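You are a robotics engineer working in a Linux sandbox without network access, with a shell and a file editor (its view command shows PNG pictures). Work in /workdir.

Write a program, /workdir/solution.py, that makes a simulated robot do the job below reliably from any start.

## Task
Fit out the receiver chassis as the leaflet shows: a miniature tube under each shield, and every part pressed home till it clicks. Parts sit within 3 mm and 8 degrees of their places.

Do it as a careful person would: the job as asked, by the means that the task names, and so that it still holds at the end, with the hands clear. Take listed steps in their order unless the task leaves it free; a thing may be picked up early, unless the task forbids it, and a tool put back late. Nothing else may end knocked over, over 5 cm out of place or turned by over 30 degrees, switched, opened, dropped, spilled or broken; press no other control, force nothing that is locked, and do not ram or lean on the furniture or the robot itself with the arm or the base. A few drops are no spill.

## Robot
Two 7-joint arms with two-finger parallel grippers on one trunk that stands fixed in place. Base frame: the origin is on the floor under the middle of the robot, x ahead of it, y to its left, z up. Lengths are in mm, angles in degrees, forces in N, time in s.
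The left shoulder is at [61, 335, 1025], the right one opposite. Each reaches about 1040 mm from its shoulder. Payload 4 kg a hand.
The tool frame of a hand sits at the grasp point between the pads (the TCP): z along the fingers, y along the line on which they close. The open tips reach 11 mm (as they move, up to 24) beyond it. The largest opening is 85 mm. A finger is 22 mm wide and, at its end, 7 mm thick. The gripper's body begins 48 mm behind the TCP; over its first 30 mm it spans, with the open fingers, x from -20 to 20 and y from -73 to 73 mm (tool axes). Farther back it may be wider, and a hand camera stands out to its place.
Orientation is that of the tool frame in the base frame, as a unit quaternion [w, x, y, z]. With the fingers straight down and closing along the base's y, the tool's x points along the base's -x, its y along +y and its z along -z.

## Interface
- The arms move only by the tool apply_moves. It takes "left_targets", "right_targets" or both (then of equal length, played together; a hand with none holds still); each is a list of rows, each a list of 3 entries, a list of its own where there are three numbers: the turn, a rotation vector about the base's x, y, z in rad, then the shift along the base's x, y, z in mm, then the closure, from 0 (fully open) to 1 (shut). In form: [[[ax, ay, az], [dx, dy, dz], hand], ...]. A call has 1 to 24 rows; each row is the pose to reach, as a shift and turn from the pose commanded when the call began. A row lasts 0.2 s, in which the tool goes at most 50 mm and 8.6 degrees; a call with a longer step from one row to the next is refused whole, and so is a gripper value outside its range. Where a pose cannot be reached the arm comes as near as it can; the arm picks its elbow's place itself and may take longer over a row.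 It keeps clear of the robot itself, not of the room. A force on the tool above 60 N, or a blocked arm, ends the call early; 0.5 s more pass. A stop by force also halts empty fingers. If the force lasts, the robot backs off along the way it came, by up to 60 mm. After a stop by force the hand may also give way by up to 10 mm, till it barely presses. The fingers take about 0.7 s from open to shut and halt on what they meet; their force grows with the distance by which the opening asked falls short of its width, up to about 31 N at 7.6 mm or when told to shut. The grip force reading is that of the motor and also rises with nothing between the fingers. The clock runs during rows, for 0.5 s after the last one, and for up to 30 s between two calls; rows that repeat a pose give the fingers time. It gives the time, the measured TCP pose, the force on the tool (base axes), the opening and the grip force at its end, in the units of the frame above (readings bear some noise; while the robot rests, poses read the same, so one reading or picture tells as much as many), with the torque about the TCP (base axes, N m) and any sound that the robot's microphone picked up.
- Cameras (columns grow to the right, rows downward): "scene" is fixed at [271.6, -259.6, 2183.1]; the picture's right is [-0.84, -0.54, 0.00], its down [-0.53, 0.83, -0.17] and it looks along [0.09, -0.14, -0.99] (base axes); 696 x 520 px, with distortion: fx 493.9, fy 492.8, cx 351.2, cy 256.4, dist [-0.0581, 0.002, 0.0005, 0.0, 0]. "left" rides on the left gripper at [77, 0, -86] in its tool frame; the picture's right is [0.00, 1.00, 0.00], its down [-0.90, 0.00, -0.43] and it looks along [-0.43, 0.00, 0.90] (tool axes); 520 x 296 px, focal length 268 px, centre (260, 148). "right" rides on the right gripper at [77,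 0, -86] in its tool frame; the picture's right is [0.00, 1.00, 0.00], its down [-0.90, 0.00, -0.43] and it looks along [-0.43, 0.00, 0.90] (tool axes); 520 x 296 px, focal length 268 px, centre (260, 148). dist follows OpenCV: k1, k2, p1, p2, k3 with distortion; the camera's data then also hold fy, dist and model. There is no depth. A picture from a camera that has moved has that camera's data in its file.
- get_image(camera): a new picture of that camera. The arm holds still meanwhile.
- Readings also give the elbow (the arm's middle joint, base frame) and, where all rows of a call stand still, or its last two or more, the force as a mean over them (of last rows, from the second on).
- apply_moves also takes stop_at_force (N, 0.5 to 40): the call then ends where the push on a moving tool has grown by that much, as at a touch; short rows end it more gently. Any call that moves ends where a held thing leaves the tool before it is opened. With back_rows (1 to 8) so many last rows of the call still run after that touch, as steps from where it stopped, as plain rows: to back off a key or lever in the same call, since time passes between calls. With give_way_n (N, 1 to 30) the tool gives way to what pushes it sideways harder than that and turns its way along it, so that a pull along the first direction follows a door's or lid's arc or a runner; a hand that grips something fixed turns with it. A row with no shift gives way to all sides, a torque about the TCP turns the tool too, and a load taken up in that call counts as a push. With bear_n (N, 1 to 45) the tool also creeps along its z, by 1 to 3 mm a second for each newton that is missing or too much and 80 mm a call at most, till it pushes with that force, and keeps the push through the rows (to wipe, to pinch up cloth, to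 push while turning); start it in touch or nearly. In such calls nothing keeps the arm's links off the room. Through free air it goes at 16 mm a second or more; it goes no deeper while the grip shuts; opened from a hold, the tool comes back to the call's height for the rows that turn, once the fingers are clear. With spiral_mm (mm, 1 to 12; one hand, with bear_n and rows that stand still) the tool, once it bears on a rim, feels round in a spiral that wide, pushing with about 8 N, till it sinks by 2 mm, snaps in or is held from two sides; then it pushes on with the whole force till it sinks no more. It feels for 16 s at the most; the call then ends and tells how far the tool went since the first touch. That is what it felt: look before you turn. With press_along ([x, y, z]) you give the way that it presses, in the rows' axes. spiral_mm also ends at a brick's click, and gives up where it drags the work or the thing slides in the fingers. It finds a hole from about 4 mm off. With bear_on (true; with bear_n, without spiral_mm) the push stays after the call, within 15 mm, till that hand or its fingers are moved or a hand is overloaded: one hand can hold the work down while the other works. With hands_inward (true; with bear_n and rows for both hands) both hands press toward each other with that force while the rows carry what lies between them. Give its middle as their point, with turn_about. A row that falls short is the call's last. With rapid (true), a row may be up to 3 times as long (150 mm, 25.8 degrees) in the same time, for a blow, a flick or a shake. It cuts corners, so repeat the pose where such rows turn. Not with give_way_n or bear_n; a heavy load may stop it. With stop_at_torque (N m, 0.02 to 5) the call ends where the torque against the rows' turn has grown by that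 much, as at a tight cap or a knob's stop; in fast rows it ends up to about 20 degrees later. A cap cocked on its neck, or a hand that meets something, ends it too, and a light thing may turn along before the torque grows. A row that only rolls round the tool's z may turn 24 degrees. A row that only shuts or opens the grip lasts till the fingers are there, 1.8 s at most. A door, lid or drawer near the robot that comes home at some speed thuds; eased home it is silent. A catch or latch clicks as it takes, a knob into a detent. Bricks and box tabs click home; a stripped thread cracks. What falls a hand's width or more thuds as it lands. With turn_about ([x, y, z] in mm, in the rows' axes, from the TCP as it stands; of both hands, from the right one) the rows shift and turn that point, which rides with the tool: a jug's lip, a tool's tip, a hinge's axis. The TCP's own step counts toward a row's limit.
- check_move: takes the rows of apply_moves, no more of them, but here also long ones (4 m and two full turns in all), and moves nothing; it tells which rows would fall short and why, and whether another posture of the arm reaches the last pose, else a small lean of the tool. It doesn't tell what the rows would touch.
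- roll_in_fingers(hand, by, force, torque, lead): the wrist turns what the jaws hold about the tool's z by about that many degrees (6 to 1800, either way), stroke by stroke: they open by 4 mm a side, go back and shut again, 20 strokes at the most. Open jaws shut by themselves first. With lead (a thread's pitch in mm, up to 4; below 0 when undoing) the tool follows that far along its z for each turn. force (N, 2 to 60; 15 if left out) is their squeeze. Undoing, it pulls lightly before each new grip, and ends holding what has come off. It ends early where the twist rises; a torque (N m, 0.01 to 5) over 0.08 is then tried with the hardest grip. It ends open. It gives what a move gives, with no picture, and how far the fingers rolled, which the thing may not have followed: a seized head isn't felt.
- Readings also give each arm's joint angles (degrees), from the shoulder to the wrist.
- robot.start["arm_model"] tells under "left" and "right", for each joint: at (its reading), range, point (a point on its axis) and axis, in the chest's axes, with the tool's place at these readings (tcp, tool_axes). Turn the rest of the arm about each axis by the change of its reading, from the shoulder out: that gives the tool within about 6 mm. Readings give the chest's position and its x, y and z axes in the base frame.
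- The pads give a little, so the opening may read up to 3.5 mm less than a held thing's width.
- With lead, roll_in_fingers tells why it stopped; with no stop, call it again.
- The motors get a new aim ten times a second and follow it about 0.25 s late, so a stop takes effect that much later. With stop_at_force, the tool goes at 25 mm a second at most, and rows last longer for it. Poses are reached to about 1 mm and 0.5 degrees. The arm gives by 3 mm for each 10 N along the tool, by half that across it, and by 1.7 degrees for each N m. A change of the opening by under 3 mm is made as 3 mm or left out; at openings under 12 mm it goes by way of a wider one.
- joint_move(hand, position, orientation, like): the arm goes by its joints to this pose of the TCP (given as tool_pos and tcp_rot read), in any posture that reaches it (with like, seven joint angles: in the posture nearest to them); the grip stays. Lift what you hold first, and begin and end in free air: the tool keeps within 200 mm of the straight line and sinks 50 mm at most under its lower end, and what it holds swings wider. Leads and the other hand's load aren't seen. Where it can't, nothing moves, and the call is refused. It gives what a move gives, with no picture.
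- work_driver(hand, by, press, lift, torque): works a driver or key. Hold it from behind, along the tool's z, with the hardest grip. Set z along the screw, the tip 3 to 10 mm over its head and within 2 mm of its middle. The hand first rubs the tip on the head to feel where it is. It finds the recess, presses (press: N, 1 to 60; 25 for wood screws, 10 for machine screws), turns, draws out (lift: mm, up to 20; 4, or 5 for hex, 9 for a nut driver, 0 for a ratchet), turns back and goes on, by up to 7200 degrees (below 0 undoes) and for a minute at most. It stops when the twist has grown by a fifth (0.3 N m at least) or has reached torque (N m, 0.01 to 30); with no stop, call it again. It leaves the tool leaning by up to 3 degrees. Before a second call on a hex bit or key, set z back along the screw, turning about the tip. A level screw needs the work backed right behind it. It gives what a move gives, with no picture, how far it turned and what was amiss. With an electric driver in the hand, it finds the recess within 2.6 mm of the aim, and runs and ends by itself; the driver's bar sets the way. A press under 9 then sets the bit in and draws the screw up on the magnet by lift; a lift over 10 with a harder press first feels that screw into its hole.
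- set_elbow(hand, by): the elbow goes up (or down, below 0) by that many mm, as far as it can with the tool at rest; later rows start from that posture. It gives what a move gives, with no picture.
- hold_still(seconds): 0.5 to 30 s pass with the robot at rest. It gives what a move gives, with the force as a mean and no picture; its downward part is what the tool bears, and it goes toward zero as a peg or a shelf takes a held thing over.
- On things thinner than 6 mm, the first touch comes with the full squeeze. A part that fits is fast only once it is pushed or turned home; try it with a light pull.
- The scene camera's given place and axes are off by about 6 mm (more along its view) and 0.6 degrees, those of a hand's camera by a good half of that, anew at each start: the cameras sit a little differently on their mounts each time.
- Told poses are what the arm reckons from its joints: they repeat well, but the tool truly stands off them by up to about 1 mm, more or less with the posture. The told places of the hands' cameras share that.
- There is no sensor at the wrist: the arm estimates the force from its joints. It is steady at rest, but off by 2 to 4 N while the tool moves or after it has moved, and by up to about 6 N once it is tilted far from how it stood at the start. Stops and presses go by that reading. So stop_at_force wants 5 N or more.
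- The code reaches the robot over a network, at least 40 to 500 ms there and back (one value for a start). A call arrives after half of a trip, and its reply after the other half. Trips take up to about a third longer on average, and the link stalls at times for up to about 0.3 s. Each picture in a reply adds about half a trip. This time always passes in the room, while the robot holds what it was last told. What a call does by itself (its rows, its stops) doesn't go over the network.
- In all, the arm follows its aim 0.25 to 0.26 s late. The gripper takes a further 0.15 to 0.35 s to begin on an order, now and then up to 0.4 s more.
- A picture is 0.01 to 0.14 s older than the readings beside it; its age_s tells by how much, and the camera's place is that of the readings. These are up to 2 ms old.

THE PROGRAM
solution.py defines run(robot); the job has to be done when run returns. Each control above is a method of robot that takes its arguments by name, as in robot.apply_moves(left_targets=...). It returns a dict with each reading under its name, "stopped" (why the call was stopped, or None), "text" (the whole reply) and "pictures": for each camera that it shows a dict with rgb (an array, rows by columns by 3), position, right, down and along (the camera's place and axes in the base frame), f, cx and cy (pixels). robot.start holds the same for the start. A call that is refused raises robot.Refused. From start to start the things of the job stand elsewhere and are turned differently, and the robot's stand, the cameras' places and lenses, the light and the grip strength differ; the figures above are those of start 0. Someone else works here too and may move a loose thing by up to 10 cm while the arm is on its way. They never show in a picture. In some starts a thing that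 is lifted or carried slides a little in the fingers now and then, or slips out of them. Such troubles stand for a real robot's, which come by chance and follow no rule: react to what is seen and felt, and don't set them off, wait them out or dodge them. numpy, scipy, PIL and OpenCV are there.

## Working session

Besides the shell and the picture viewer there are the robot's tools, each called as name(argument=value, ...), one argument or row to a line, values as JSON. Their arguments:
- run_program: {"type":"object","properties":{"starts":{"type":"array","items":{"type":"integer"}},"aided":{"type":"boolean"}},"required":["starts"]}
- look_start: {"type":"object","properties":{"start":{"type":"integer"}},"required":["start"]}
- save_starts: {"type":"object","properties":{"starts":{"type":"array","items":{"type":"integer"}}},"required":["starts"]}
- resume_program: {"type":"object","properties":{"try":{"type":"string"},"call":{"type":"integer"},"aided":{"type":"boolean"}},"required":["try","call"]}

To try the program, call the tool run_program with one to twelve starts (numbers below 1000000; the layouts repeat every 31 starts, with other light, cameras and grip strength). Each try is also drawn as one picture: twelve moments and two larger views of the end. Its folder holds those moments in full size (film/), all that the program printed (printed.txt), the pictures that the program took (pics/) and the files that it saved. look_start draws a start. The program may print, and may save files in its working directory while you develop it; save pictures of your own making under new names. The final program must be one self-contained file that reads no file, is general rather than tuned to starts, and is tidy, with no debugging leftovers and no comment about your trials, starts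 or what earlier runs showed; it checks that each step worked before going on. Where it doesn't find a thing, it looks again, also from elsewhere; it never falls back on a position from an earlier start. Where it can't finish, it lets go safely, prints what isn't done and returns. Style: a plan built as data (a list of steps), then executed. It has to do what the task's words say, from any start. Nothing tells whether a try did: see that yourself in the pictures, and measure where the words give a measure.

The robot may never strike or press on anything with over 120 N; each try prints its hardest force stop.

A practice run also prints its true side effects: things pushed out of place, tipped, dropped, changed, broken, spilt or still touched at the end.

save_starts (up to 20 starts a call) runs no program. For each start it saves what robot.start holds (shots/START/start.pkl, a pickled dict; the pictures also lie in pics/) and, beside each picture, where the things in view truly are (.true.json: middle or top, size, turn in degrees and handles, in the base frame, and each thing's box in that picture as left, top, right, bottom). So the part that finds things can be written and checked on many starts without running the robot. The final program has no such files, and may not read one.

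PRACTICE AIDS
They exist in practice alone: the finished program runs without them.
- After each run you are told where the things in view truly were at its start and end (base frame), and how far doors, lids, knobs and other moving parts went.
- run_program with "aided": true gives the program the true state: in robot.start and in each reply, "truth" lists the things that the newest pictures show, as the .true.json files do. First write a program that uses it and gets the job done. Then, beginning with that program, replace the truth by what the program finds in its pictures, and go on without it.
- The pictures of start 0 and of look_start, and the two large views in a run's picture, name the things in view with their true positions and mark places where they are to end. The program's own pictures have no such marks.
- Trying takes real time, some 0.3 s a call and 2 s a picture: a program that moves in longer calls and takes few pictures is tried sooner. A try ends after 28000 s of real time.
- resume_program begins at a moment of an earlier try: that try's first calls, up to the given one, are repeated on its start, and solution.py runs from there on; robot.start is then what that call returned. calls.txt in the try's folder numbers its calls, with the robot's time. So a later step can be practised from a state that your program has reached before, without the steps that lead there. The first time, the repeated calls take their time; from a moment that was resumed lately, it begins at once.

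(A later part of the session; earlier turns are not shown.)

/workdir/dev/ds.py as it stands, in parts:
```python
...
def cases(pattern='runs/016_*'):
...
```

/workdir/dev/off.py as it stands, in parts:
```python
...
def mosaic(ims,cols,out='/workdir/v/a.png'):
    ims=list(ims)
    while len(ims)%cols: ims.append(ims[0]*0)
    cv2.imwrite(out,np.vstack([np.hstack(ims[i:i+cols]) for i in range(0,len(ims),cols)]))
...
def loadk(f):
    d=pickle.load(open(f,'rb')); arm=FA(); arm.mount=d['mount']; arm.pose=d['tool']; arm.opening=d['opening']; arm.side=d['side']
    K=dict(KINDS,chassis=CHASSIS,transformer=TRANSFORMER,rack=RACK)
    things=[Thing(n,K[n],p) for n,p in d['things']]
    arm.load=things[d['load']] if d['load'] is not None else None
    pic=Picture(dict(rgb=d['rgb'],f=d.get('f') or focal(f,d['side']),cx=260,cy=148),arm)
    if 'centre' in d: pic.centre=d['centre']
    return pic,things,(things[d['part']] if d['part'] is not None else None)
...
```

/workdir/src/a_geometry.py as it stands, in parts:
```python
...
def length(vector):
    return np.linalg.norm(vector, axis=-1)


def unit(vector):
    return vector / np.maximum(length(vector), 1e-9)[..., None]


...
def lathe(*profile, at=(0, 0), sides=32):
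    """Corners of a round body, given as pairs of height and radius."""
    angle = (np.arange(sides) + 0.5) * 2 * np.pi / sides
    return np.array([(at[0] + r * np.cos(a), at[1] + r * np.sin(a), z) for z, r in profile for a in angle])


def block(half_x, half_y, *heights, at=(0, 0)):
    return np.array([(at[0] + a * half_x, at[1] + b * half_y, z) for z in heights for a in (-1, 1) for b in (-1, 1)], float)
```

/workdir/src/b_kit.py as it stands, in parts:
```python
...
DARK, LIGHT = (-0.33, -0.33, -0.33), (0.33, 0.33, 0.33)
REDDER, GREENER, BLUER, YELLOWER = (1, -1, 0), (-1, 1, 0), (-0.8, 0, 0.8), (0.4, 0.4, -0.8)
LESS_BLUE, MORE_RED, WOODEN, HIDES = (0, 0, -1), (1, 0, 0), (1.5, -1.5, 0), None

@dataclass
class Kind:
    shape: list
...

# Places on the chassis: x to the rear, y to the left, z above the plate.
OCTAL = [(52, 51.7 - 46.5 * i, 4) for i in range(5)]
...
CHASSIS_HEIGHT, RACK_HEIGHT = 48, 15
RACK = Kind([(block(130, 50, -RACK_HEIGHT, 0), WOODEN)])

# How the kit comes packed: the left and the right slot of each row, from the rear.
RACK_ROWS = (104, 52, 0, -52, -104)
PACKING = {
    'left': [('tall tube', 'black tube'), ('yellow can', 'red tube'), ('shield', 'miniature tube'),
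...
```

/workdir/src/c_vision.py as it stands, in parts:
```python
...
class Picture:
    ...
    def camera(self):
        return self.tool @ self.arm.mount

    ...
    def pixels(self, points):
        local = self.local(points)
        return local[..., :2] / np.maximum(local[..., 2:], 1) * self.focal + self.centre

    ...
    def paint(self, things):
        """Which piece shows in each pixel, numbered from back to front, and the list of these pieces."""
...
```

```bash
cd /workdir && cat dev/hook.py dev/e7.py dev/e9.py dev/off.py dev/ds.py dev/view.py dev/kin.py dev/t11.py dev/t12.py; ls runs | tail -20; nproc; free -g
```

```text
import pickle as _pk
_n = [0]
def note(*a):
    def f(x):
        if isinstance(x, np.ndarray): return '[' + ' '.join('%.1f' % v for v in x.ravel()) + ']'
        if isinstance(x, (float, np.floating)): return '%.2f' % x
        return str(x)
    with open('log.txt', 'a') as o: o.write(' '.join(f(x) for x in a) + '\n')
def keep(bench, picture, tag, part):
    _n[0] += 1
    d = dict(f=picture.focal, centre=picture.centre, rgb=np.uint8(picture.rgb), tool=picture.tool, opening=picture.opening, mount=picture.arm.mount, side=picture.arm.side,
             things=[(t.name, t.pose) for t in bench.things], part=bench.things.index(part) if part in bench.things else None,
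             load=bench.things.index(picture.load) if picture.load in bench.things else None)
    d['truth'] = getattr(picture, 'truth', None)
    name = 'k%03d_%s_%s' % (_n[0], tag, part.name.replace(' ', '') if part else '')
    _pk.dump(d, open(name + '.pkl', 'wb'))
_send = Arm.send
def _logged(self, rows, **o):
    r = _send(self, rows, **o)
    with open('calls.log', 'a') as f:
        f.write('%s t=%s n=%d %s p=%s op=%s gf=%s F=%s %s %s\n' % (self.side[0], self.reply['time'], len(rows), o, self.position.round(1), self.opening, self.reading('grip_force'), self.force, r, self.reply.get('heard')))
    if (r and 'as much as was asked' not in r) or self.reply.get('heard') not in (None, 'snap'): note('      !!', self.reply['time'], r, self.reply.get('heard'))
    return r
Arm.send = _logged
_known = []
def _watch(arm):
    tr = arm.reply.get('truth')
    if not tr: return
    if isinstance(tr, dict): tr = tr.get('things', [])
    out = []
    cur = [(t['name'], np.array(t['centre'], float), t.get('tilt', 0), t.get('yaw')) for t in tr]
    for n, c, tilt, yaw in cur:
        same = [k for k in _known if k[0] == n]
        if not same or min(length(k[1] - c) + abs(k[2] - tilt) for k in same) > 1.8:
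            rel = moved(inverse(arm.pose), c)
            out.append('%s c=%s tilt=%s yaw=%s rel=%s' % (n, c, tilt, yaw, rel.round(1)))
            _known.append((n, c, tilt))
    with open('calls.log', 'a') as f:
        for o in out: f.write('      T ' + o + '\n')
_send2 = Arm.send
def _logged2(self, rows, **o):
    r = _send2(self, rows, **o); _watch(self); return r
Arm.send = _logged2
_note0 = note
def note(*a):
    _note0(*a)
    if not str(a[0]).startswith('    '):
        with open('calls.log', 'a') as o: o.write('# ' + ' '.join(str(x) for x in a[:3] if not isinstance(x, np.ndarray)) + '\n')
def _look(self):
    r = self.robot.get_image(camera=self.side)
    p = Picture(r['pictures'][self.side], self); p.truth = r.get('truth')
    return p
Arm.look = _look
def run(robot):
    bench = Bench(robot); done = 0
    bench.survey()
    for name, at in PLAN:
        try:
            bench.mount(name, at); done += 1
        except Setback as setback:
            print('Not done:', name, str(setback)[:70], robot.hold_still(seconds=0.5)['time']); note('FAIL', setback)
            arm = bench.active
            keep(bench, arm.look(), 'fail', None)
            part = arm.load
            try:
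                if part:
                    part.attach(None); arm.load = None; bench.loose.remove(part); bench.things.remove(part)
                    arm.grip(part.kind.width + 8)
                arm.move(shifted(arm.pose, UP * max(960 - arm.position[2], 1)))
                arm.set_opening(85)
                for y in (-100, -300) if arm.side == 'right' else (50, -100):
                    arm.move(arm.viewing(np.array([680, y, 780]), 330, 0, 25)); keep(bench, arm.look(), 'over', None)
            except Setback as s: note('FAIL2', s)
    bench.park(bench.active); print('done', done)
TN={'capacitor':'capacitor','tall tube':'tall','short tube':'short','black tube':'black','red tube':'red metal','miniature tube':'miniature','shield':'shield','red can':'red coil','yellow can':'yellow','green can':'green','knob':'knob'}
def drop(bench, arm, part, goal, rng):
    kind = part.kind
    to = shifted(goal.pose @ inverse(part.place), UP * (kind.travel + 20))
    points = np.vstack([hand_points(arm.opening), moved(part.place, lathe((-kind.plug, kind.width / 2), (0, kind.width / 2 + 3), sides=12))])
    a, b, _ = bench.relief([part]).route(arm.pose, to, points)
    f = rng.uniform(0, 0.9)
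    def at(f): return pose(a[:3, 3] + f * (b[:3, 3] - a[:3, 3]), turn(f * turn_vector(b[:3, :3] @ a[:3, :3].T)) @ a[:3, :3])
    arm.move(a, at(f))
    arm.set_opening(kind.width + 8); part.attach(None); arm.load = None
    arm.move(at(min(1, f + 0.3)), pace=rng.uniform(10, 40))
def run(robot):
    bench = Bench(robot); bench.survey()
    seed = int(abs(robot.start['left_tool_pos'][0] * 10 + robot.start['right_tool_pos'][1] * 70)); rng = np.random.default_rng(seed)
    for i, (name, at) in enumerate(PLAN):
        try:
            if (i + seed) % 3: bench.mount(name, at); continue
            goal = Thing(name, KINDS[name], pose(at), bench.chassis)
            part = min((p for p in bench.loose if p.name == name), key=lambda p: length(p.position - goal.position))
            arm = bench.take(part, goal).arm
            drop(bench, arm, part, goal, rng)
            bench.loose.remove(part); bench.things.remove(part)
            spot = arm.position * (1, 1, 0) + UP * 770
            arm.move(shifted(arm.pose, UP * max(940 - arm.position[2], 1))); arm.set_opening(85)
            def view(point, d, yaw, tilt, tag):
                p = arm.viewing(point, d, yaw, tilt)
                p = shifted(p, UP * max(bench.relief().depths(moved(p, hand_points(85)))[-1] + 25, 0))
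                if arm.strain(p) == np.inf: return None
                bench.travel(arm, p); pic = arm.look(); keep(bench, pic, '%s%02d' % (tag, i), part); return pic
            found = None
            for off in ((0, 0, 0), (60, 150, 0), (60, -150, 0)):
                pic = view(spot + off, 330, 0, 25, 'wide')
                if pic is None: continue
                tr = pic.truth['things'] if isinstance(pic.truth, dict) else pic.truth
                for t in tr:
                    if TN[name] in t['name'] and not any(k.name == name and length((k.position - t['centre'])[:2]) < 5 for k in bench.things): found = t
            note('drop', i, name, spot, found)
            c = np.array(found['centre']) if found else spot
            if c[2] < 700: continue
            for yaw, tilt in ((0, 25), (45, 48), (-45, 48), (0, 2)):
                if c[0] < 800 or tilt < 30: view(c, 230, yaw, tilt, 'near')
            if found:
                ghost = Thing(name, Kind([(lathe((0, 12), (found['foot_top_z'][1] - 743, 12)), HIDES)]), pose((c[0], c[1], 743))); bench.things.append(ghost)
        except Setback as setback:
            note('FAIL', name, setback); arm = bench.active
            try:
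                if arm.load:
                    part = arm.load; part.attach(None); arm.load = None; bench.loose.remove(part); bench.things.remove(part); arm.grip(part.kind.width + 8)
                arm.move(shifted(arm.pose, UP * max(960 - arm.position[2], 1)))
            except Setback as s: note('FAIL2', s)
    bench.park(bench.active)
import sys,glob,pickle,time,re
for f in sorted(glob.glob('/workdir/src/[a-z]_*.py')): exec(compile(open(f).read(),f,'exec'))
np.set_printoptions(precision=2,suppress=True,linewidth=200)
CAMR=np.array([[0,1,0],[-.9026,0,-.4305],[-.4305,0,.9026]]).T
class FA:
    def __init__(s): s.mount=pose([76.8,0,-85.2],Rotation.from_matrix(CAMR).as_matrix()); s.load=None; s.m0=s.mount.copy()
    def err(s): d=inverse(s.m0)@s.mount; return np.r_[d[:3,3],turn_vector(d[:3,:3])]
def loadpic(f,arm):
    p=pickle.load(open(f,'rb')); arm.pose=pose(p['tcp'],p['R']); arm.opening=p['open']; return Picture(p,arm)
def p4(t): return np.r_[t.position,yaw_of(t.pose)]
def overlay(pic,wanted,things,S=2,reach=2,fingers=False):
    im=cv2.resize(np.uint8(pic.rgb[:,:,::-1]),None,fx=S,fy=S,interpolation=cv2.INTER_CUBIC)
    things=wanted+[t for t in things if t not in wanted]
    if fingers:
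        for t,pts,px,mix in pic.paint(things)[1]:
            if t is None: cv2.polylines(im,[np.int32(np.round((px+.5)*S-.5))],True,(255,128,0),1)
    o,P,N,M=pic.outlines(wanted,things)
    if len(o):
        g=pic.edges(P,N,M,reach)
        for q,k in zip(pic.pixels(P),g):
            cv2.circle(im,tuple(np.round((q+.5)*S-.5).astype(int).tolist()),1,(0,255,0) if abs(k)<1 else (0,255,255) if np.isfinite(k) else (0,0,255),-1)
    return im
def mosaic(ims,cols,out='/workdir/v/a.png'):
    ims=list(ims)
    while len(ims)%cols: ims.append(ims[0]*0)
    cv2.imwrite(out,np.vstack([np.hstack(ims[i:i+cols]) for i in range(0,len(ims),cols)]))
def packed(side,rack):
    return [Thing(n,KINDS[n],rack.pose@pose((x,y,0))) for x,row in zip(RACK_ROWS,PACKING[side]) for y,n in zip((25,-25),row) if n]
def loadk(f):
    d=pickle.load(open(f,'rb')); arm=FA(); arm.mount=d['mount']; arm.pose=d['tool']; arm.opening=d['opening']; arm.side=d['side']
    K=dict(KINDS,chassis=CHASSIS,transformer=TRANSFORMER,rack=RACK)
    things=[Thing(n,K[n],p) for n,p in d['things']]
    arm.load=things[d['load']] if d['load'] is not None else None
    pic=Picture(dict(rgb=d['rgb'],f=d.get('f') or focal(f,d['side']),cx=260,cy=148),arm)
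    if 'centre' in d: pic.centre=d['centre']
    return pic,things,(things[d['part']] if d['part'] is not None else None)
import json,os
def focal(f,side):
    return json.load(open(sorted(glob.glob(os.path.dirname(f)+'/pics/*%s*.json'%side))[0]))['f']
exec(open('/workdir/dev/off.py').read())
import ast
def cases(pattern='runs/016_*'):
    out=[]
    for d in sorted(glob.glob('/workdir/'+pattern)):
        for l in open(d+'/log.txt'):
            m=re.match(r'drop (\d+) (.*?) \[(.*?)\] (.*)',l)
            if m:
                i=int(m.group(1)); out.append(dict(dir=d,i=i,name=m.group(2),spot=np.array([float(x) for x in m.group(3).split()]),truth=ast.literal_eval(m.group(4)),
                    wide=sorted(glob.glob(d+'/k*_wide%02d_*'%i)),near=sorted(glob.glob(d+'/k*_near%02d_*'%i))))
    return out
if __name__=='__main__':
    C=cases(); ims=[]
    for k,c in enumerate(C):
        if not c['near']: continue
        im=pickle.load(open(c['near'][0],'rb'))['rgb'][58:238,170:350,::-1].copy()
        t=c['truth']; cv2.putText(im,'%d %s %s'%(k,c['name'][:6],'%d/%d'%(t['tilt'],t['yaw']) if t else '?'),(2,12),0,0.42,(0,255,255),1); ims.append(im)
    print(len(C),len(ims)); mosaic(ims,10)
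import sys,pickle,cv2,numpy as np
# usage: view.py out scale cols files...
out,scale,cols=sys.argv[1],float(sys.argv[2]),int(sys.argv[3])
ims=[]
for f in sys.argv[4:]:
    im=pickle.load(open(f,'rb'))['rgb'][:,:,::-1] if f.endswith('pkl') else cv2.imread(f)
    im=cv2.resize(np.ascontiguousarray(im),None,fx=scale,fy=scale,interpolation=cv2.INTER_CUBIC)
    cv2.putText(im,f.split('/')[-1],(5,15),0,0.5,(0,255,255),1)
    ims.append(im)
while len(ims)%cols: ims.append(ims[0]*0)
cv2.imwrite(out,np.vstack([np.hstack(ims[i:i+cols]) for i in range(0,len(ims),cols)]))
import numpy as np, pickle
from scipy.spatial.transform import Rotation as Rot
from scipy.optimize import least_squares
exec(open('/workdir/dev/base.py').read())
ST=pickle.load(open('/workdir/shots/0/start.pkl','rb'))
def fk(side,q,st=ST):
    m=st['arm_model'][side]; R=np.eye(3); t=np.zeros(3); pts=[]
    for i in range(7):
        a=np.array(m['axis'][i]); a/=np.linalg.norm(a); p=np.array(m['point'][i])
        pts.append(R@p+t)
        Ri=Rot.from_rotvec(a*np.radians(q[i]-m['at'][i])).as_matrix()
        t=t+R@(p-Ri@p); R=R@Ri
    c=np.array(st['chest position'])
    return R@np.array(m['tcp'])+t+c, R@np.array(m['tool_axes']).T, np.array(pts)+c
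def ik(side,p,R,q0):
    def f(q):
        pp,RR,_=fk(side,q); return np.r_[pp-p,200*Rot.from_matrix(RR@R.T).as_rotvec(),0.01*(q-q0)]
    rg=np.array(ST['arm_model'][side]['range'])
    s=least_squares(f,np.array(q0,float),bounds=(rg[:,0],rg[:,1])); return s.x,np.linalg.norm(s.fun[:6])
def ori(yaw,tilt): return rz(yaw)@ry(-tilt)@rz(180)@DOWN
if __name__=='__main__':
    np.set_printoptions(precision=1,suppress=True)
    for side,p in (('right',[600,-330,980]),('left',[600,200,980]),('right',[700,-150,950]),('right',[800,-420,900])):
        q,e=ik(side,np.array(p),ori(0,25),[0,30,0,80,0,50,0]); print(side,p,q,e,fk(side,q)[2][3])
    print(fk('right',[40.5, 67.4, 86.3, 47.9, -74.4, 77.7, -171.5])[0])
exec(open('/workdir/dev/ds.py').read().split("if __name__")[0])
C=cases(); ims=[]
for k in (52,65,24,66,60,20,37,50,22,10):
    c=C[k]; pic,_,_=loadk(c['near'][0]); t=c['truth']; cen=np.array(t['centre'])
    a=np.radians(t['yaw']); 
    # orthophoto at the centre's height, 3 px/mm, turned by yaw
    s=3.0; u,v=np.meshgrid((np.arange(340)-170)/s,(np.arange(340)-170)/s)
    P=cen+u[...,None]*np.array([np.cos(a),np.sin(a),0])+v[...,None]*np.array([np.sin(a),-np.cos(a),0])
    im=np.uint8(pic.colours(pic.pixels(P)))[:,:,::-1].copy()
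    for g in range(-50,51,10):
        cv2.line(im,(int(170+g*s),0),(int(170+g*s),6+6*(g==0)),(0,255,255)); cv2.line(im,(0,int(170+g*s)),(6+6*(g==0),int(170+g*s)),(0,255,255))
    cv2.putText(im,'%d %s %s'%(k,c['name'],t['size']),(10,330),0,0.42,(0,255,255),1); ims.append(im)
mosaic(ims,5)
exec(open('/workdir/dev/ds.py').read().split("if __name__")[0])
C=cases(); seen=set()
for c in C:
    if c['dir'] in seen and c['i']<15 or not c['near']: continue
    seen.add(c['dir'])
    pic,things,_=loadk(c['near'][0]); things=[t for t in things]
    num,shown=pic.paint(things)
    out='%s %2d %s '%(c['dir'][-2:],c['i'],pic.arm.side[0])
    for nm in ('mat','rack','plate'):
        ids=[0] if nm=='mat' else [i+1 for i,s in enumerate(shown) if s[0] is not None and (s[0].name=='rack' if nm=='rack' else s[0].name=='chassis' and s[3] is LIGHT)]
        m=cv2.erode(np.uint8(np.isin(num,ids)),np.ones((7,7)))>0
        px=pic.rgb[m]
        if nm=='mat': px=px[px[:,1]>px[:,0]*1.12]
        if len(px)<300: out+=' '*44; continue
        l=np.log(px+8); f=np.c_[l.mean(1),l[:,0]-l[:,1],l[:,2]-l[:,1]]
        q=np.percentile(f,[5,50,95],axis=0)
        out+='|'+' '.join('%.1f'%v for v in q[:,0])+' r'+' '.join('%3d'%(100*v) for v in q[:,1])+' b'+' '.join('%3d'%(100*v) for v in q[:,2])
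    print(out)
015_start60
015_start61
015_start62
015_start63
015_start64
015_start65
015_start66
015_start67
016_start10
016_start11
016_start12
016_start13
016_start2
016_start3
016_start4
016_start5
016_start6
016_start7
016_start8
016_start9
2
               total        used        free      shared  buff/cache   available
Mem:               3           0           3           0           0           3
Swap:              0           0           0
```

```bash
cd /workdir && python3 dev/ds.py && python3 - <<'E'
exec(open('/workdir/dev/ds.py').read().split("if __name__")[0])
for k,c in enumerate(cases()):
    t=c['truth']
    print(k,c['dir'][-2:].replace('t',''),c['i'],c['name'][:9],len(c['wide']),len(c['near']),(np.round(t['centre']).astype(int).tolist(),t['tilt'],t['yaw']) if t else None, end=' | ' if k%2==0 else '\n')
E
```

```text
71 70
0 10 1 tall tube 2 3 ([703, 16, 758], 90, 90.0) | 1 10 4 red tube 2 2 ([751, 50, 755], 94, -67.0)
2 10 7 miniature 3 4 ([671, -347, 767], 0, -81.0) | 3 10 10 shield 3 4 ([671, 83, 783], 0, -91.0)
4 10 13 red can 3 4 ([669, -140, 818], 0, -84.0) | 5 10 16 knob 3 4 None
6 11 0 capacitor 3 4 ([687, -190, 809], 91, -119.0) | 7 11 3 black tub 2 0 ([858, 58, 755], 94, -72.0)
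8 11 6 miniature 3 4 ([637, 35, 767], 0, -100.0) | 9 11 9 shield 2 3 ([656, -33, 817], 0, -89.0)
10 11 12 shield 3 4 ([627, -354, 752], 90, -3.0) | 11 11 15 green can 3 1 ([694, -435, 785], 0, -97.0)
12 11 18 knob 3 4 None | 13 12 1 tall tube 2 1 ([805, 3, 758], 90, 131.0)
14 12 4 red tube 3 4 ([706, -343, 755], 94, 3.0) | 15 12 10 shield 3 3 ([655, 44, 772], 105, 135.0)
16 12 13 red can 3 3 ([717, -147, 803], 90, -98.0) | 17 12 16 knob 3 4 None
18 13 1 tall tube 3 3 ([793, -109, 758], 90, -173.0) | 19 13 4 red tube 3 3 ([716, -153, 818], 18, -76.0)
20 13 7 miniature 3 4 ([684, -267, 797], 90, 17.0) | 21 13 10 shield 2 3 ([654, 18, 771], 29, -79.0)
22 13 13 red can 3 1 ([830, -175, 751], 90, 51.0) | 23 13 16 knob 3 4 None
24 2 2 short tub 3 4 ([681, -266, 806], 97, -67.0) | 25 2 5 miniature 3 3 ([704, 15, 749], 90, 108.0)
26 2 8 miniature 3 4 ([650, -317, 815], 0, -86.0) | 27 2 11 shield 3 4 ([608, -373, 768], 0, -80.0)
28 2 14 yellow ca 3 1 ([678, -220, 818], 180, -1.0) | 29 3 2 short tub 3 1 ([856, -336, 756], 93, 50.0)
30 3 5 miniature 2 4 ([642, 20, 749], 90, -132.0) | 31 3 8 miniature 3 1 ([641, -474, 782], 0, -73.0)
32 3 11 shield 3 4 ([633, -307, 800], 90, -3.0) | 33 3 14 yellow ca 3 4 ([622, 56, 768], 90, 49.0)
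34 3 17 knob 3 1 None | 35 4 0 capacitor 3 3 ([712, -104, 829], 29, -80.0)
36 4 6 miniature 3 3 ([643, 48, 764], 90, 148.0) | 37 4 9 shield 3 4 ([655, 8, 768], 0, -107.0)
38 4 12 shield 3 4 ([684, -412, 783], 0, -80.0) | 39 4 15 green can 3 4 ([710, -376, 770], 0, -85.0)
40 4 18 knob 3 1 None | 41 5 0 capacitor 3 3 ([770, -287, 781], 0, -68.0)
42 5 3 black tub 2 1 ([842, -80, 773], 180, -124.0) | 43 5 6 miniature 3 3 ([502, 20, 749], 89, 180.0)
44 5 9 shield 2 4 ([625, 11, 782], 23, -87.0) | 45 5 12 shield 3 4 ([685, -387, 783], 0, -85.0)
46 5 15 green can 3 1 ([717, -419, 766], 90, -92.0) | 47 5 18 knob 3 1 None
48 6 5 miniature 2 4 ([664, 33, 767], 0, -86.0) | 49 6 8 miniature 3 4 ([693, -349, 749], 90, 54.0)
50 6 14 yellow ca 2 3 ([714, 88, 766], 90, 150.0) | 51 6 17 knob 3 4 None
52 7 0 capacitor 3 1 ([808, -314, 758], 90, -92.0) | 53 7 3 black tub 3 1 ([809, -118, 755], 94, 12.0)
54 7 6 miniature 3 4 ([638, -35, 815], 0, -89.0) | 55 7 9 shield 2 4 ([609, 51, 783], 0, -97.0)
56 7 12 shield 3 1 ([656, -297, 817], 0, -96.0) | 57 7 15 green can 3 4 ([683, -267, 799], 90, 178.0)
58 7 18 knob 3 4 None | 59 8 0 capacitor 3 4 ([679, -188, 811], 87, -55.0)
60 8 3 black tub 3 3 ([779, -170, 755], 94, -37.0) | 61 8 6 miniature 2 3 ([667, 23, 749], 90, -145.0)
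62 8 9 shield 2 4 ([617, 12, 752], 90, -82.0) | 63 8 12 shield 3 4 ([657, -411, 783], 0, -82.0)
64 8 15 green can 3 1 ([689, -387, 785], 0, -86.0) | 65 9 1 tall tube 2 2 ([793, -32, 758], 90, 10.0)
66 9 4 red tube 3 1 ([833, -2, 755], 94, -89.0) | 67 9 7 miniature 3 4 ([655, -313, 815], 0, -92.0)
68 9 10 shield 2 3 ([690, 18, 773], 30, -96.0) | 69 9 13 red can 3 4 ([681, -240, 818], 0, -97.0)
70 9 16 knob 3 4 None | 
```

View /workdir/v/a.png

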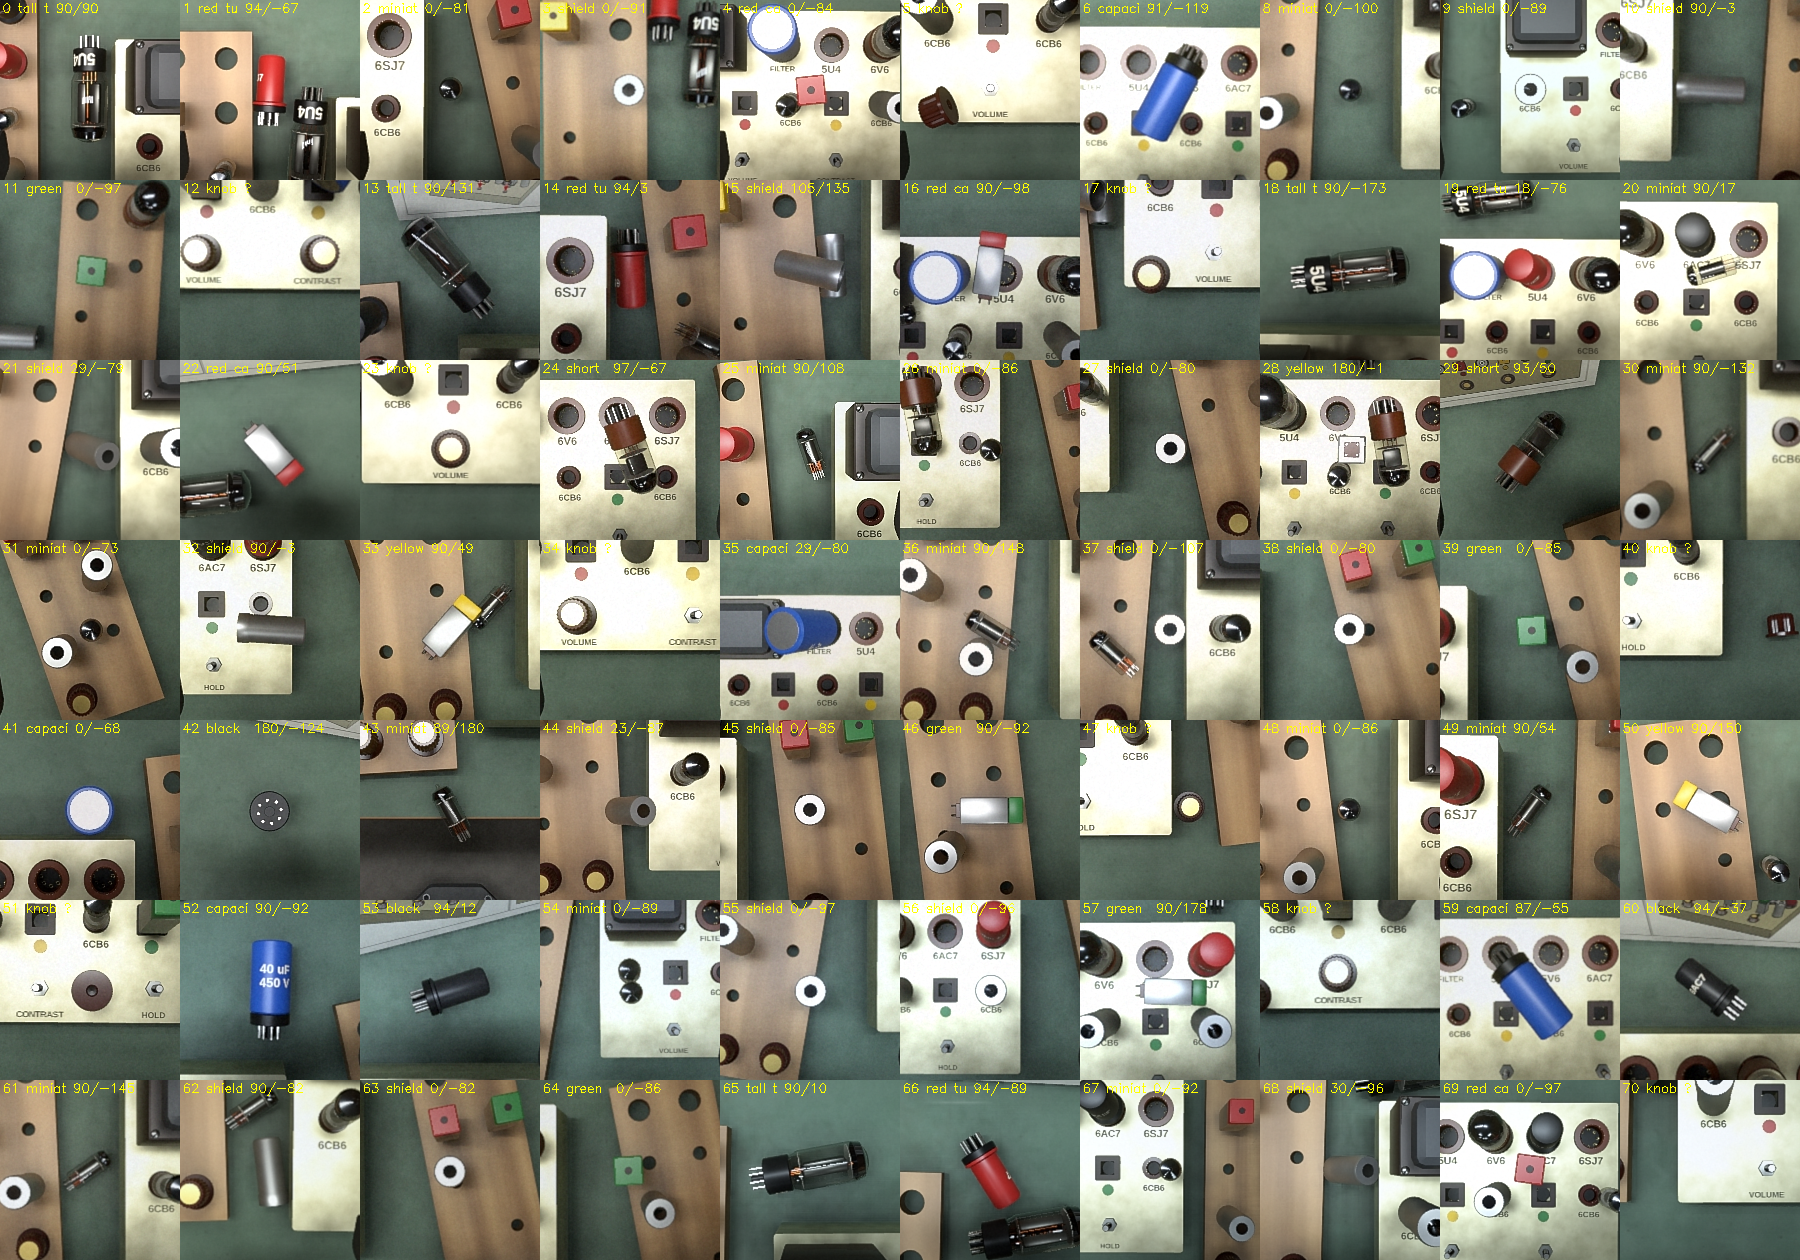

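```bash
cd /workdir && cp -r src /tmp/src_before_recovery && python3 - <<'E'
import re
s=open('src/b_kit.py').read()
a=s.index('@dataclass\nclass Kind'); b=s.index('# Places on the chassis')
new='''# A profile runs round a part from the middle of its lower end to the middle of its top, as steps of height,
# radius and finish. A finish is the mean and the spread of the logarithms of brightness, red and blue against green.
FINISHES = {
    'black': ((3.6, 0.0, 0.0), (0.5, 0.1, 0.1)),
    'glass': ((3.9, -0.05, -0.1), (0.5, 0.15, 0.15)),
    'pins': ((4.2, -0.05, -0.05), (0.7, 0.1, 0.1)),
    'metal': ((4.9, 0.0, 0.0), (0.5, 0.06, 0.06)),
    'brass': ((5.1, 0.1, -0.4), (0.4, 0.08, 0.3)),
    'brown': ((3.8, 0.5, -0.15), (0.4, 0.25, 0.15)),
    'red': ((4.4, 0.9, 0.0), (0.4, 0.3, 0.1)),
    'yellow': ((4.8, 0.2, -0.9), (0.4, 0.1, 0.3)),
    'green': ((4.6, -0.5, -0.35), (0.4, 0.15, 0.12)),
    'blue': ((4.4, -0.5, 0.7), (0.4, 0.2, 0.2)),
}


@dataclass
class Kind:
    shape: list
    profile: tuple = ()
    width: float = 0.0      # between the fingers
    grips: tuple = ()       # heights above the foot at which it can be held
    plug: float = 0.0       # how far it reaches below its foot
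    travel: float = 0.0     # how far it moves from entering its place to being home
    flats: float = 10.0     # the angle between two ways of taking it
    first_flat: float = 0.0

    @property
    def top(self):
        return max(points[:, 2].max() for points, _ in self.shape)


def octal(shape, profile, width, grips):
    return Kind(shape, ((-12, 9.5, 'pins'), (0, 11, 'pins'), *profile), width, grips, plug=12, travel=12)


def metal_tube(mix, finish):
    return octal([(lathe((0, 15.5), (9, 15.6)), DARK if mix is DARK else HIDES),
                  (lathe((9, 12.8), (51, 12.8), (53, 12), (54, 10.5)), mix)],
                 ((0, 15.5, 'black'), (6, 15.5, 'black'), (10, 12.8, finish), (53, 12.8, finish), (54, 0, finish)), 25.9, (40, 44))


def coil_can(mix, finish):
    return Kind([(block(11, 11, 0, 40), HIDES), (block(11.1, 11.1, 40, 52), mix), (lathe((52, 2.6)), DARK)],
                ((-8, 5, 'pins'), (0, 6, 'pins'), (0, 11, 'metal'), (40, 11, 'metal'), (52, 11, finish), (52, 0, finish)),
                22, (36, 42), plug=8, travel=8, flats=90)


KINDS = {
    'capacitor': octal([(lathe((0, 17), (8, 17)), DARK), (lathe((8, 17), (69, 17)), BLUER), (lathe((69.5, 14)), MORE_RED)],
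                       ((0, 17, 'black'), (9, 17, 'black'), (69, 17, 'blue'), (69.5, 14, 'blue'), (69.5, 0, 'metal')),
                       34.3, (52, 58)),
    'tall tube': octal([(lathe((0, 15.5), (21, 15.5)), DARK), (lathe((21, 17), (72, 17)), DARK),
                        (lathe((72, 17), (77, 15.8), (82, 13), (86, 8), (88, 2)), DARK)],
                       ((0, 15.5, 'black'), (22, 16, 'black'), (74, 17, 'glass'), (83, 12, 'black'), (88, 0, 'black')),
                       34.3, (58, 64)),
    'short tube': octal([(lathe((0, 15.5), (21, 15.5)), DARK), (lathe((21, 14), (52, 14)), DARK),
                         (lathe((52, 14), (57, 13), (61, 10.7), (64.5, 6.3), (66, 2)), DARK)],
                        ((0, 15.5, 'brown'), (22, 15.5, 'brown'), (53, 14, 'glass'), (62, 10, 'black'), (66, 0, 'black')),
                        28, (42, 46)),
    'black tube': metal_tube(DARK, 'black'),
    'red tube': metal_tube(REDDER, 'red'),
    'miniature tube': Kind([(lathe((0, 9), (34, 9)), DARK), (lathe((34, 8.6), (39, 8.4), (42, 6.5), (47, 1.5)), DARK)],
                           ((-7, 5, 'pins'), (0, 6, 'pins'), (0, 9, 'glass'), (35, 9, 'glass'), (41, 7.5, 'black'), (47, 0, 'black')),
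                           17.8, (26, 30), plug=7, travel=7),
    'shield': Kind([(lathe((0, 12.7), (55, 12.7)), BLUER), (lathe((56, 11.1)), LIGHT), (lathe((56, 5)), DARK)],
                   ((0, 11, 'black'), (0, 12.7, 'metal'), (56, 12.7, 'metal'), (56, 5, 'metal'), (56, 0, 'black')),
                   25, (40, 44), travel=55, flats=36, first_flat=18),
    'red can': coil_can(REDDER, 'red'),
    'yellow can': coil_can(YELLOWER, 'yellow'),
    'green can': coil_can(GREENER, 'green'),
    'knob': Kind([(lathe((0, 14.7), (2.5, 14.7)), DARK), (lathe((2.5, 12), (19.5, 12)), DARK), (lathe((19.7, 8.1)), LIGHT)],
                 ((0, 14.7, 'brown'), (2.5, 14.7, 'brown'), (3, 12, 'brown'), (19.5, 12, 'brown'), (19.7, 8, 'brown'), (19.7, 0, 'brass')),
                 24.1, (12,), travel=13),
}

'''
s=s[:a]+new+s[b:]
s=s.replace('''RACK = Kind([(block(130, 50, -RACK_HEIGHT, 0), WOODEN)])

# How the kit comes packed: the left and the right slot of each row, from the rear.
RACK_ROWS = (104, 52, 0, -52, -104)
''','''RACK = Kind([(block(130, 50, -RACK_HEIGHT, 0), WOODEN)])

# How the kit comes packed: the left and the right slot of each row, from the rear.
RACK_ROWS = (104, 52, 0, -52, -104)
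''')
open('src/b_kit.py','w').write(s)
E
cat > src/c_with_colours.py <<'E'
# ---------------------------------------------------------------- finding a part that has gone astray

MAT_COLOUR = (4.55, -0.18, -0.1)
GROUND_SPREADS = {'mat': (0.3, 0.03, 0.03), 'rack': (0.35, 0.05, 0.09), 'chassis': (0.3, 0.03, 0.1)}


def skin(kind, count):
    """Points spread evenly over a part, about its middle, with their normals and the numbers of their finishes."""
    z, r = np.array([(-kind.plug, 0)] + [step[:2] for step in kind.profile], float).T
    areas = np.r_[0, np.cumsum(np.hypot(np.diff(z), np.diff(r)) * (r[1:] + r[:-1]))]
    shares = (np.arange(count) + 0.5) / count * areas[-1]
    band = np.searchsorted(areas, shares) - 1
    angle = np.radians(137.508 * np.arange(count))
    facing = np.radians(kind.flats) * np.round(angle / np.radians(kind.flats))
    radius = np.sqrt(np.interp(shares, areas, r ** 2)) / np.cos(angle - facing)
    points = np.c_[radius * np.cos(angle), radius * np.sin(angle), np.interp(shares, areas, z) - kind.top / 2]
    normals = unit(np.c_[np.diff(z)[band] * np.cos(facing), np.diff(z)[band] * np.sin(facing), -np.diff(r)[band]])
    return points, normals, np.array([list(FINISHES).index(step[2]) for step in kind.profile])[band]


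def likeness(colours, mean, spread):
    return (1 + (((colours - mean) / spread) ** 2).sum(-1) / 5) ** -4 / np.prod(spread)


def log_colours(picture):
    logs = np.log(cv2.GaussianBlur(picture.rgb, (0, 0), 0.6) + 8)
    return np.dstack([logs.mean(2), logs[..., 0] - logs[..., 1], logs[..., 2] - logs[..., 1]])


def evidence(picture, things):
    """For each finish and pixel, how much better the finish explains the colour than the bare mat, rack or plate does."""
    colours = log_colours(picture)
    numbers, shown = picture.paint(things)
    grounds = np.array(['mat'] + [thing.name if thing and mix in (WOODEN, LIGHT) else '' for thing, _, _, mix in shown])[numbers]
    bare, known, cast = np.zeros(numbers.shape), np.zeros(numbers.shape, bool), np.zeros(3)
    for name, spread in GROUND_SPREADS.items():
        mask = cv2.erode(np.uint8(grounds == name), np.ones((3, 3), np.uint8)) > 0
        samples = colours[mask & (colours[..., 1] < -0.08) if name == 'mat' else mask]
        if len(samples) > 500:
            usual = np.median(samples, axis=0)
            if name == 'mat':
                cast = (usual - MAT_COLOUR) * (0.5, 1, 1)
            near = cv2.dilate(np.uint8(mask), np.ones((11, 11), np.uint8))
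            bare, known = np.maximum(bare, near * likeness(colours, usual, spread)), known | mask
    picture.cast = cast  #D
    return np.float32([np.tanh(np.log((likeness(colours - cast, *finish) + 1) / (bare + 3)) / 3) * known
                       for finish in FINISHES.values()])


def agreement(views, surface, middles, rotations):
    """For many poses of a part, the evidence summed over what would show of it, and the weight of that sum."""
    points, normals, finishes = surface
    rotations = np.float32(rotations).transpose(0, 2, 1)
    points, normals = np.float32(points) @ rotations + np.float32(middles)[:, None], np.float32(normals) @ rotations
    total, weight = 0, 1e-9
    for picture, maps in views:
        sight = np.float32(picture.camera[:3, 3] - middles)
        shows = np.maximum(normals @ unit(sight)[:, :, None], 0)[..., 0] * (230 / length(sight)[:, None]) ** 2
        x, y = np.clip(np.round(picture.pixels(points)).astype(int), 0, picture.size - 1).transpose(2, 0, 1)
        values = maps[finishes, y, x]
        total, weight = total + (shows * values).sum(1), weight + (shows * (values != 0)).sum(1)
    return total, weight
E
cat > dev/l1.py <<'E'
exec(open('/workdir/dev/ds.py').read().split("if __name__")[0])
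C=cases()
def prep(f,c):
    pic,things,_=loadk(f)
    out=[]
    for t in things: out.append(t)
    return pic,out
if __name__=='__main__':
  ims=[]
  for k in map(int,sys.argv[2:]):
    c=C[k]; pic,things=prep(c[sys.argv[1]][0],c)
    t0=time.time(); E=evidence(pic,things); 
    fs=sorted({list(FINISHES).index(s[2]) for s in KINDS[c['name']].profile if s[2]!='pins'})
    e=E[fs].max(0)
    ims+= [np.uint8(pic.rgb[:,:,::-1]), np.uint8(np.dstack([128-120*e,128-60*abs(e),128+120*e]))]
  print(time.time()-t0); mosaic(ims,4)
E
python3 dev/l1.py wide 0 10 20 25 33 42 5 62
```

```text
0.08574581146240234
```

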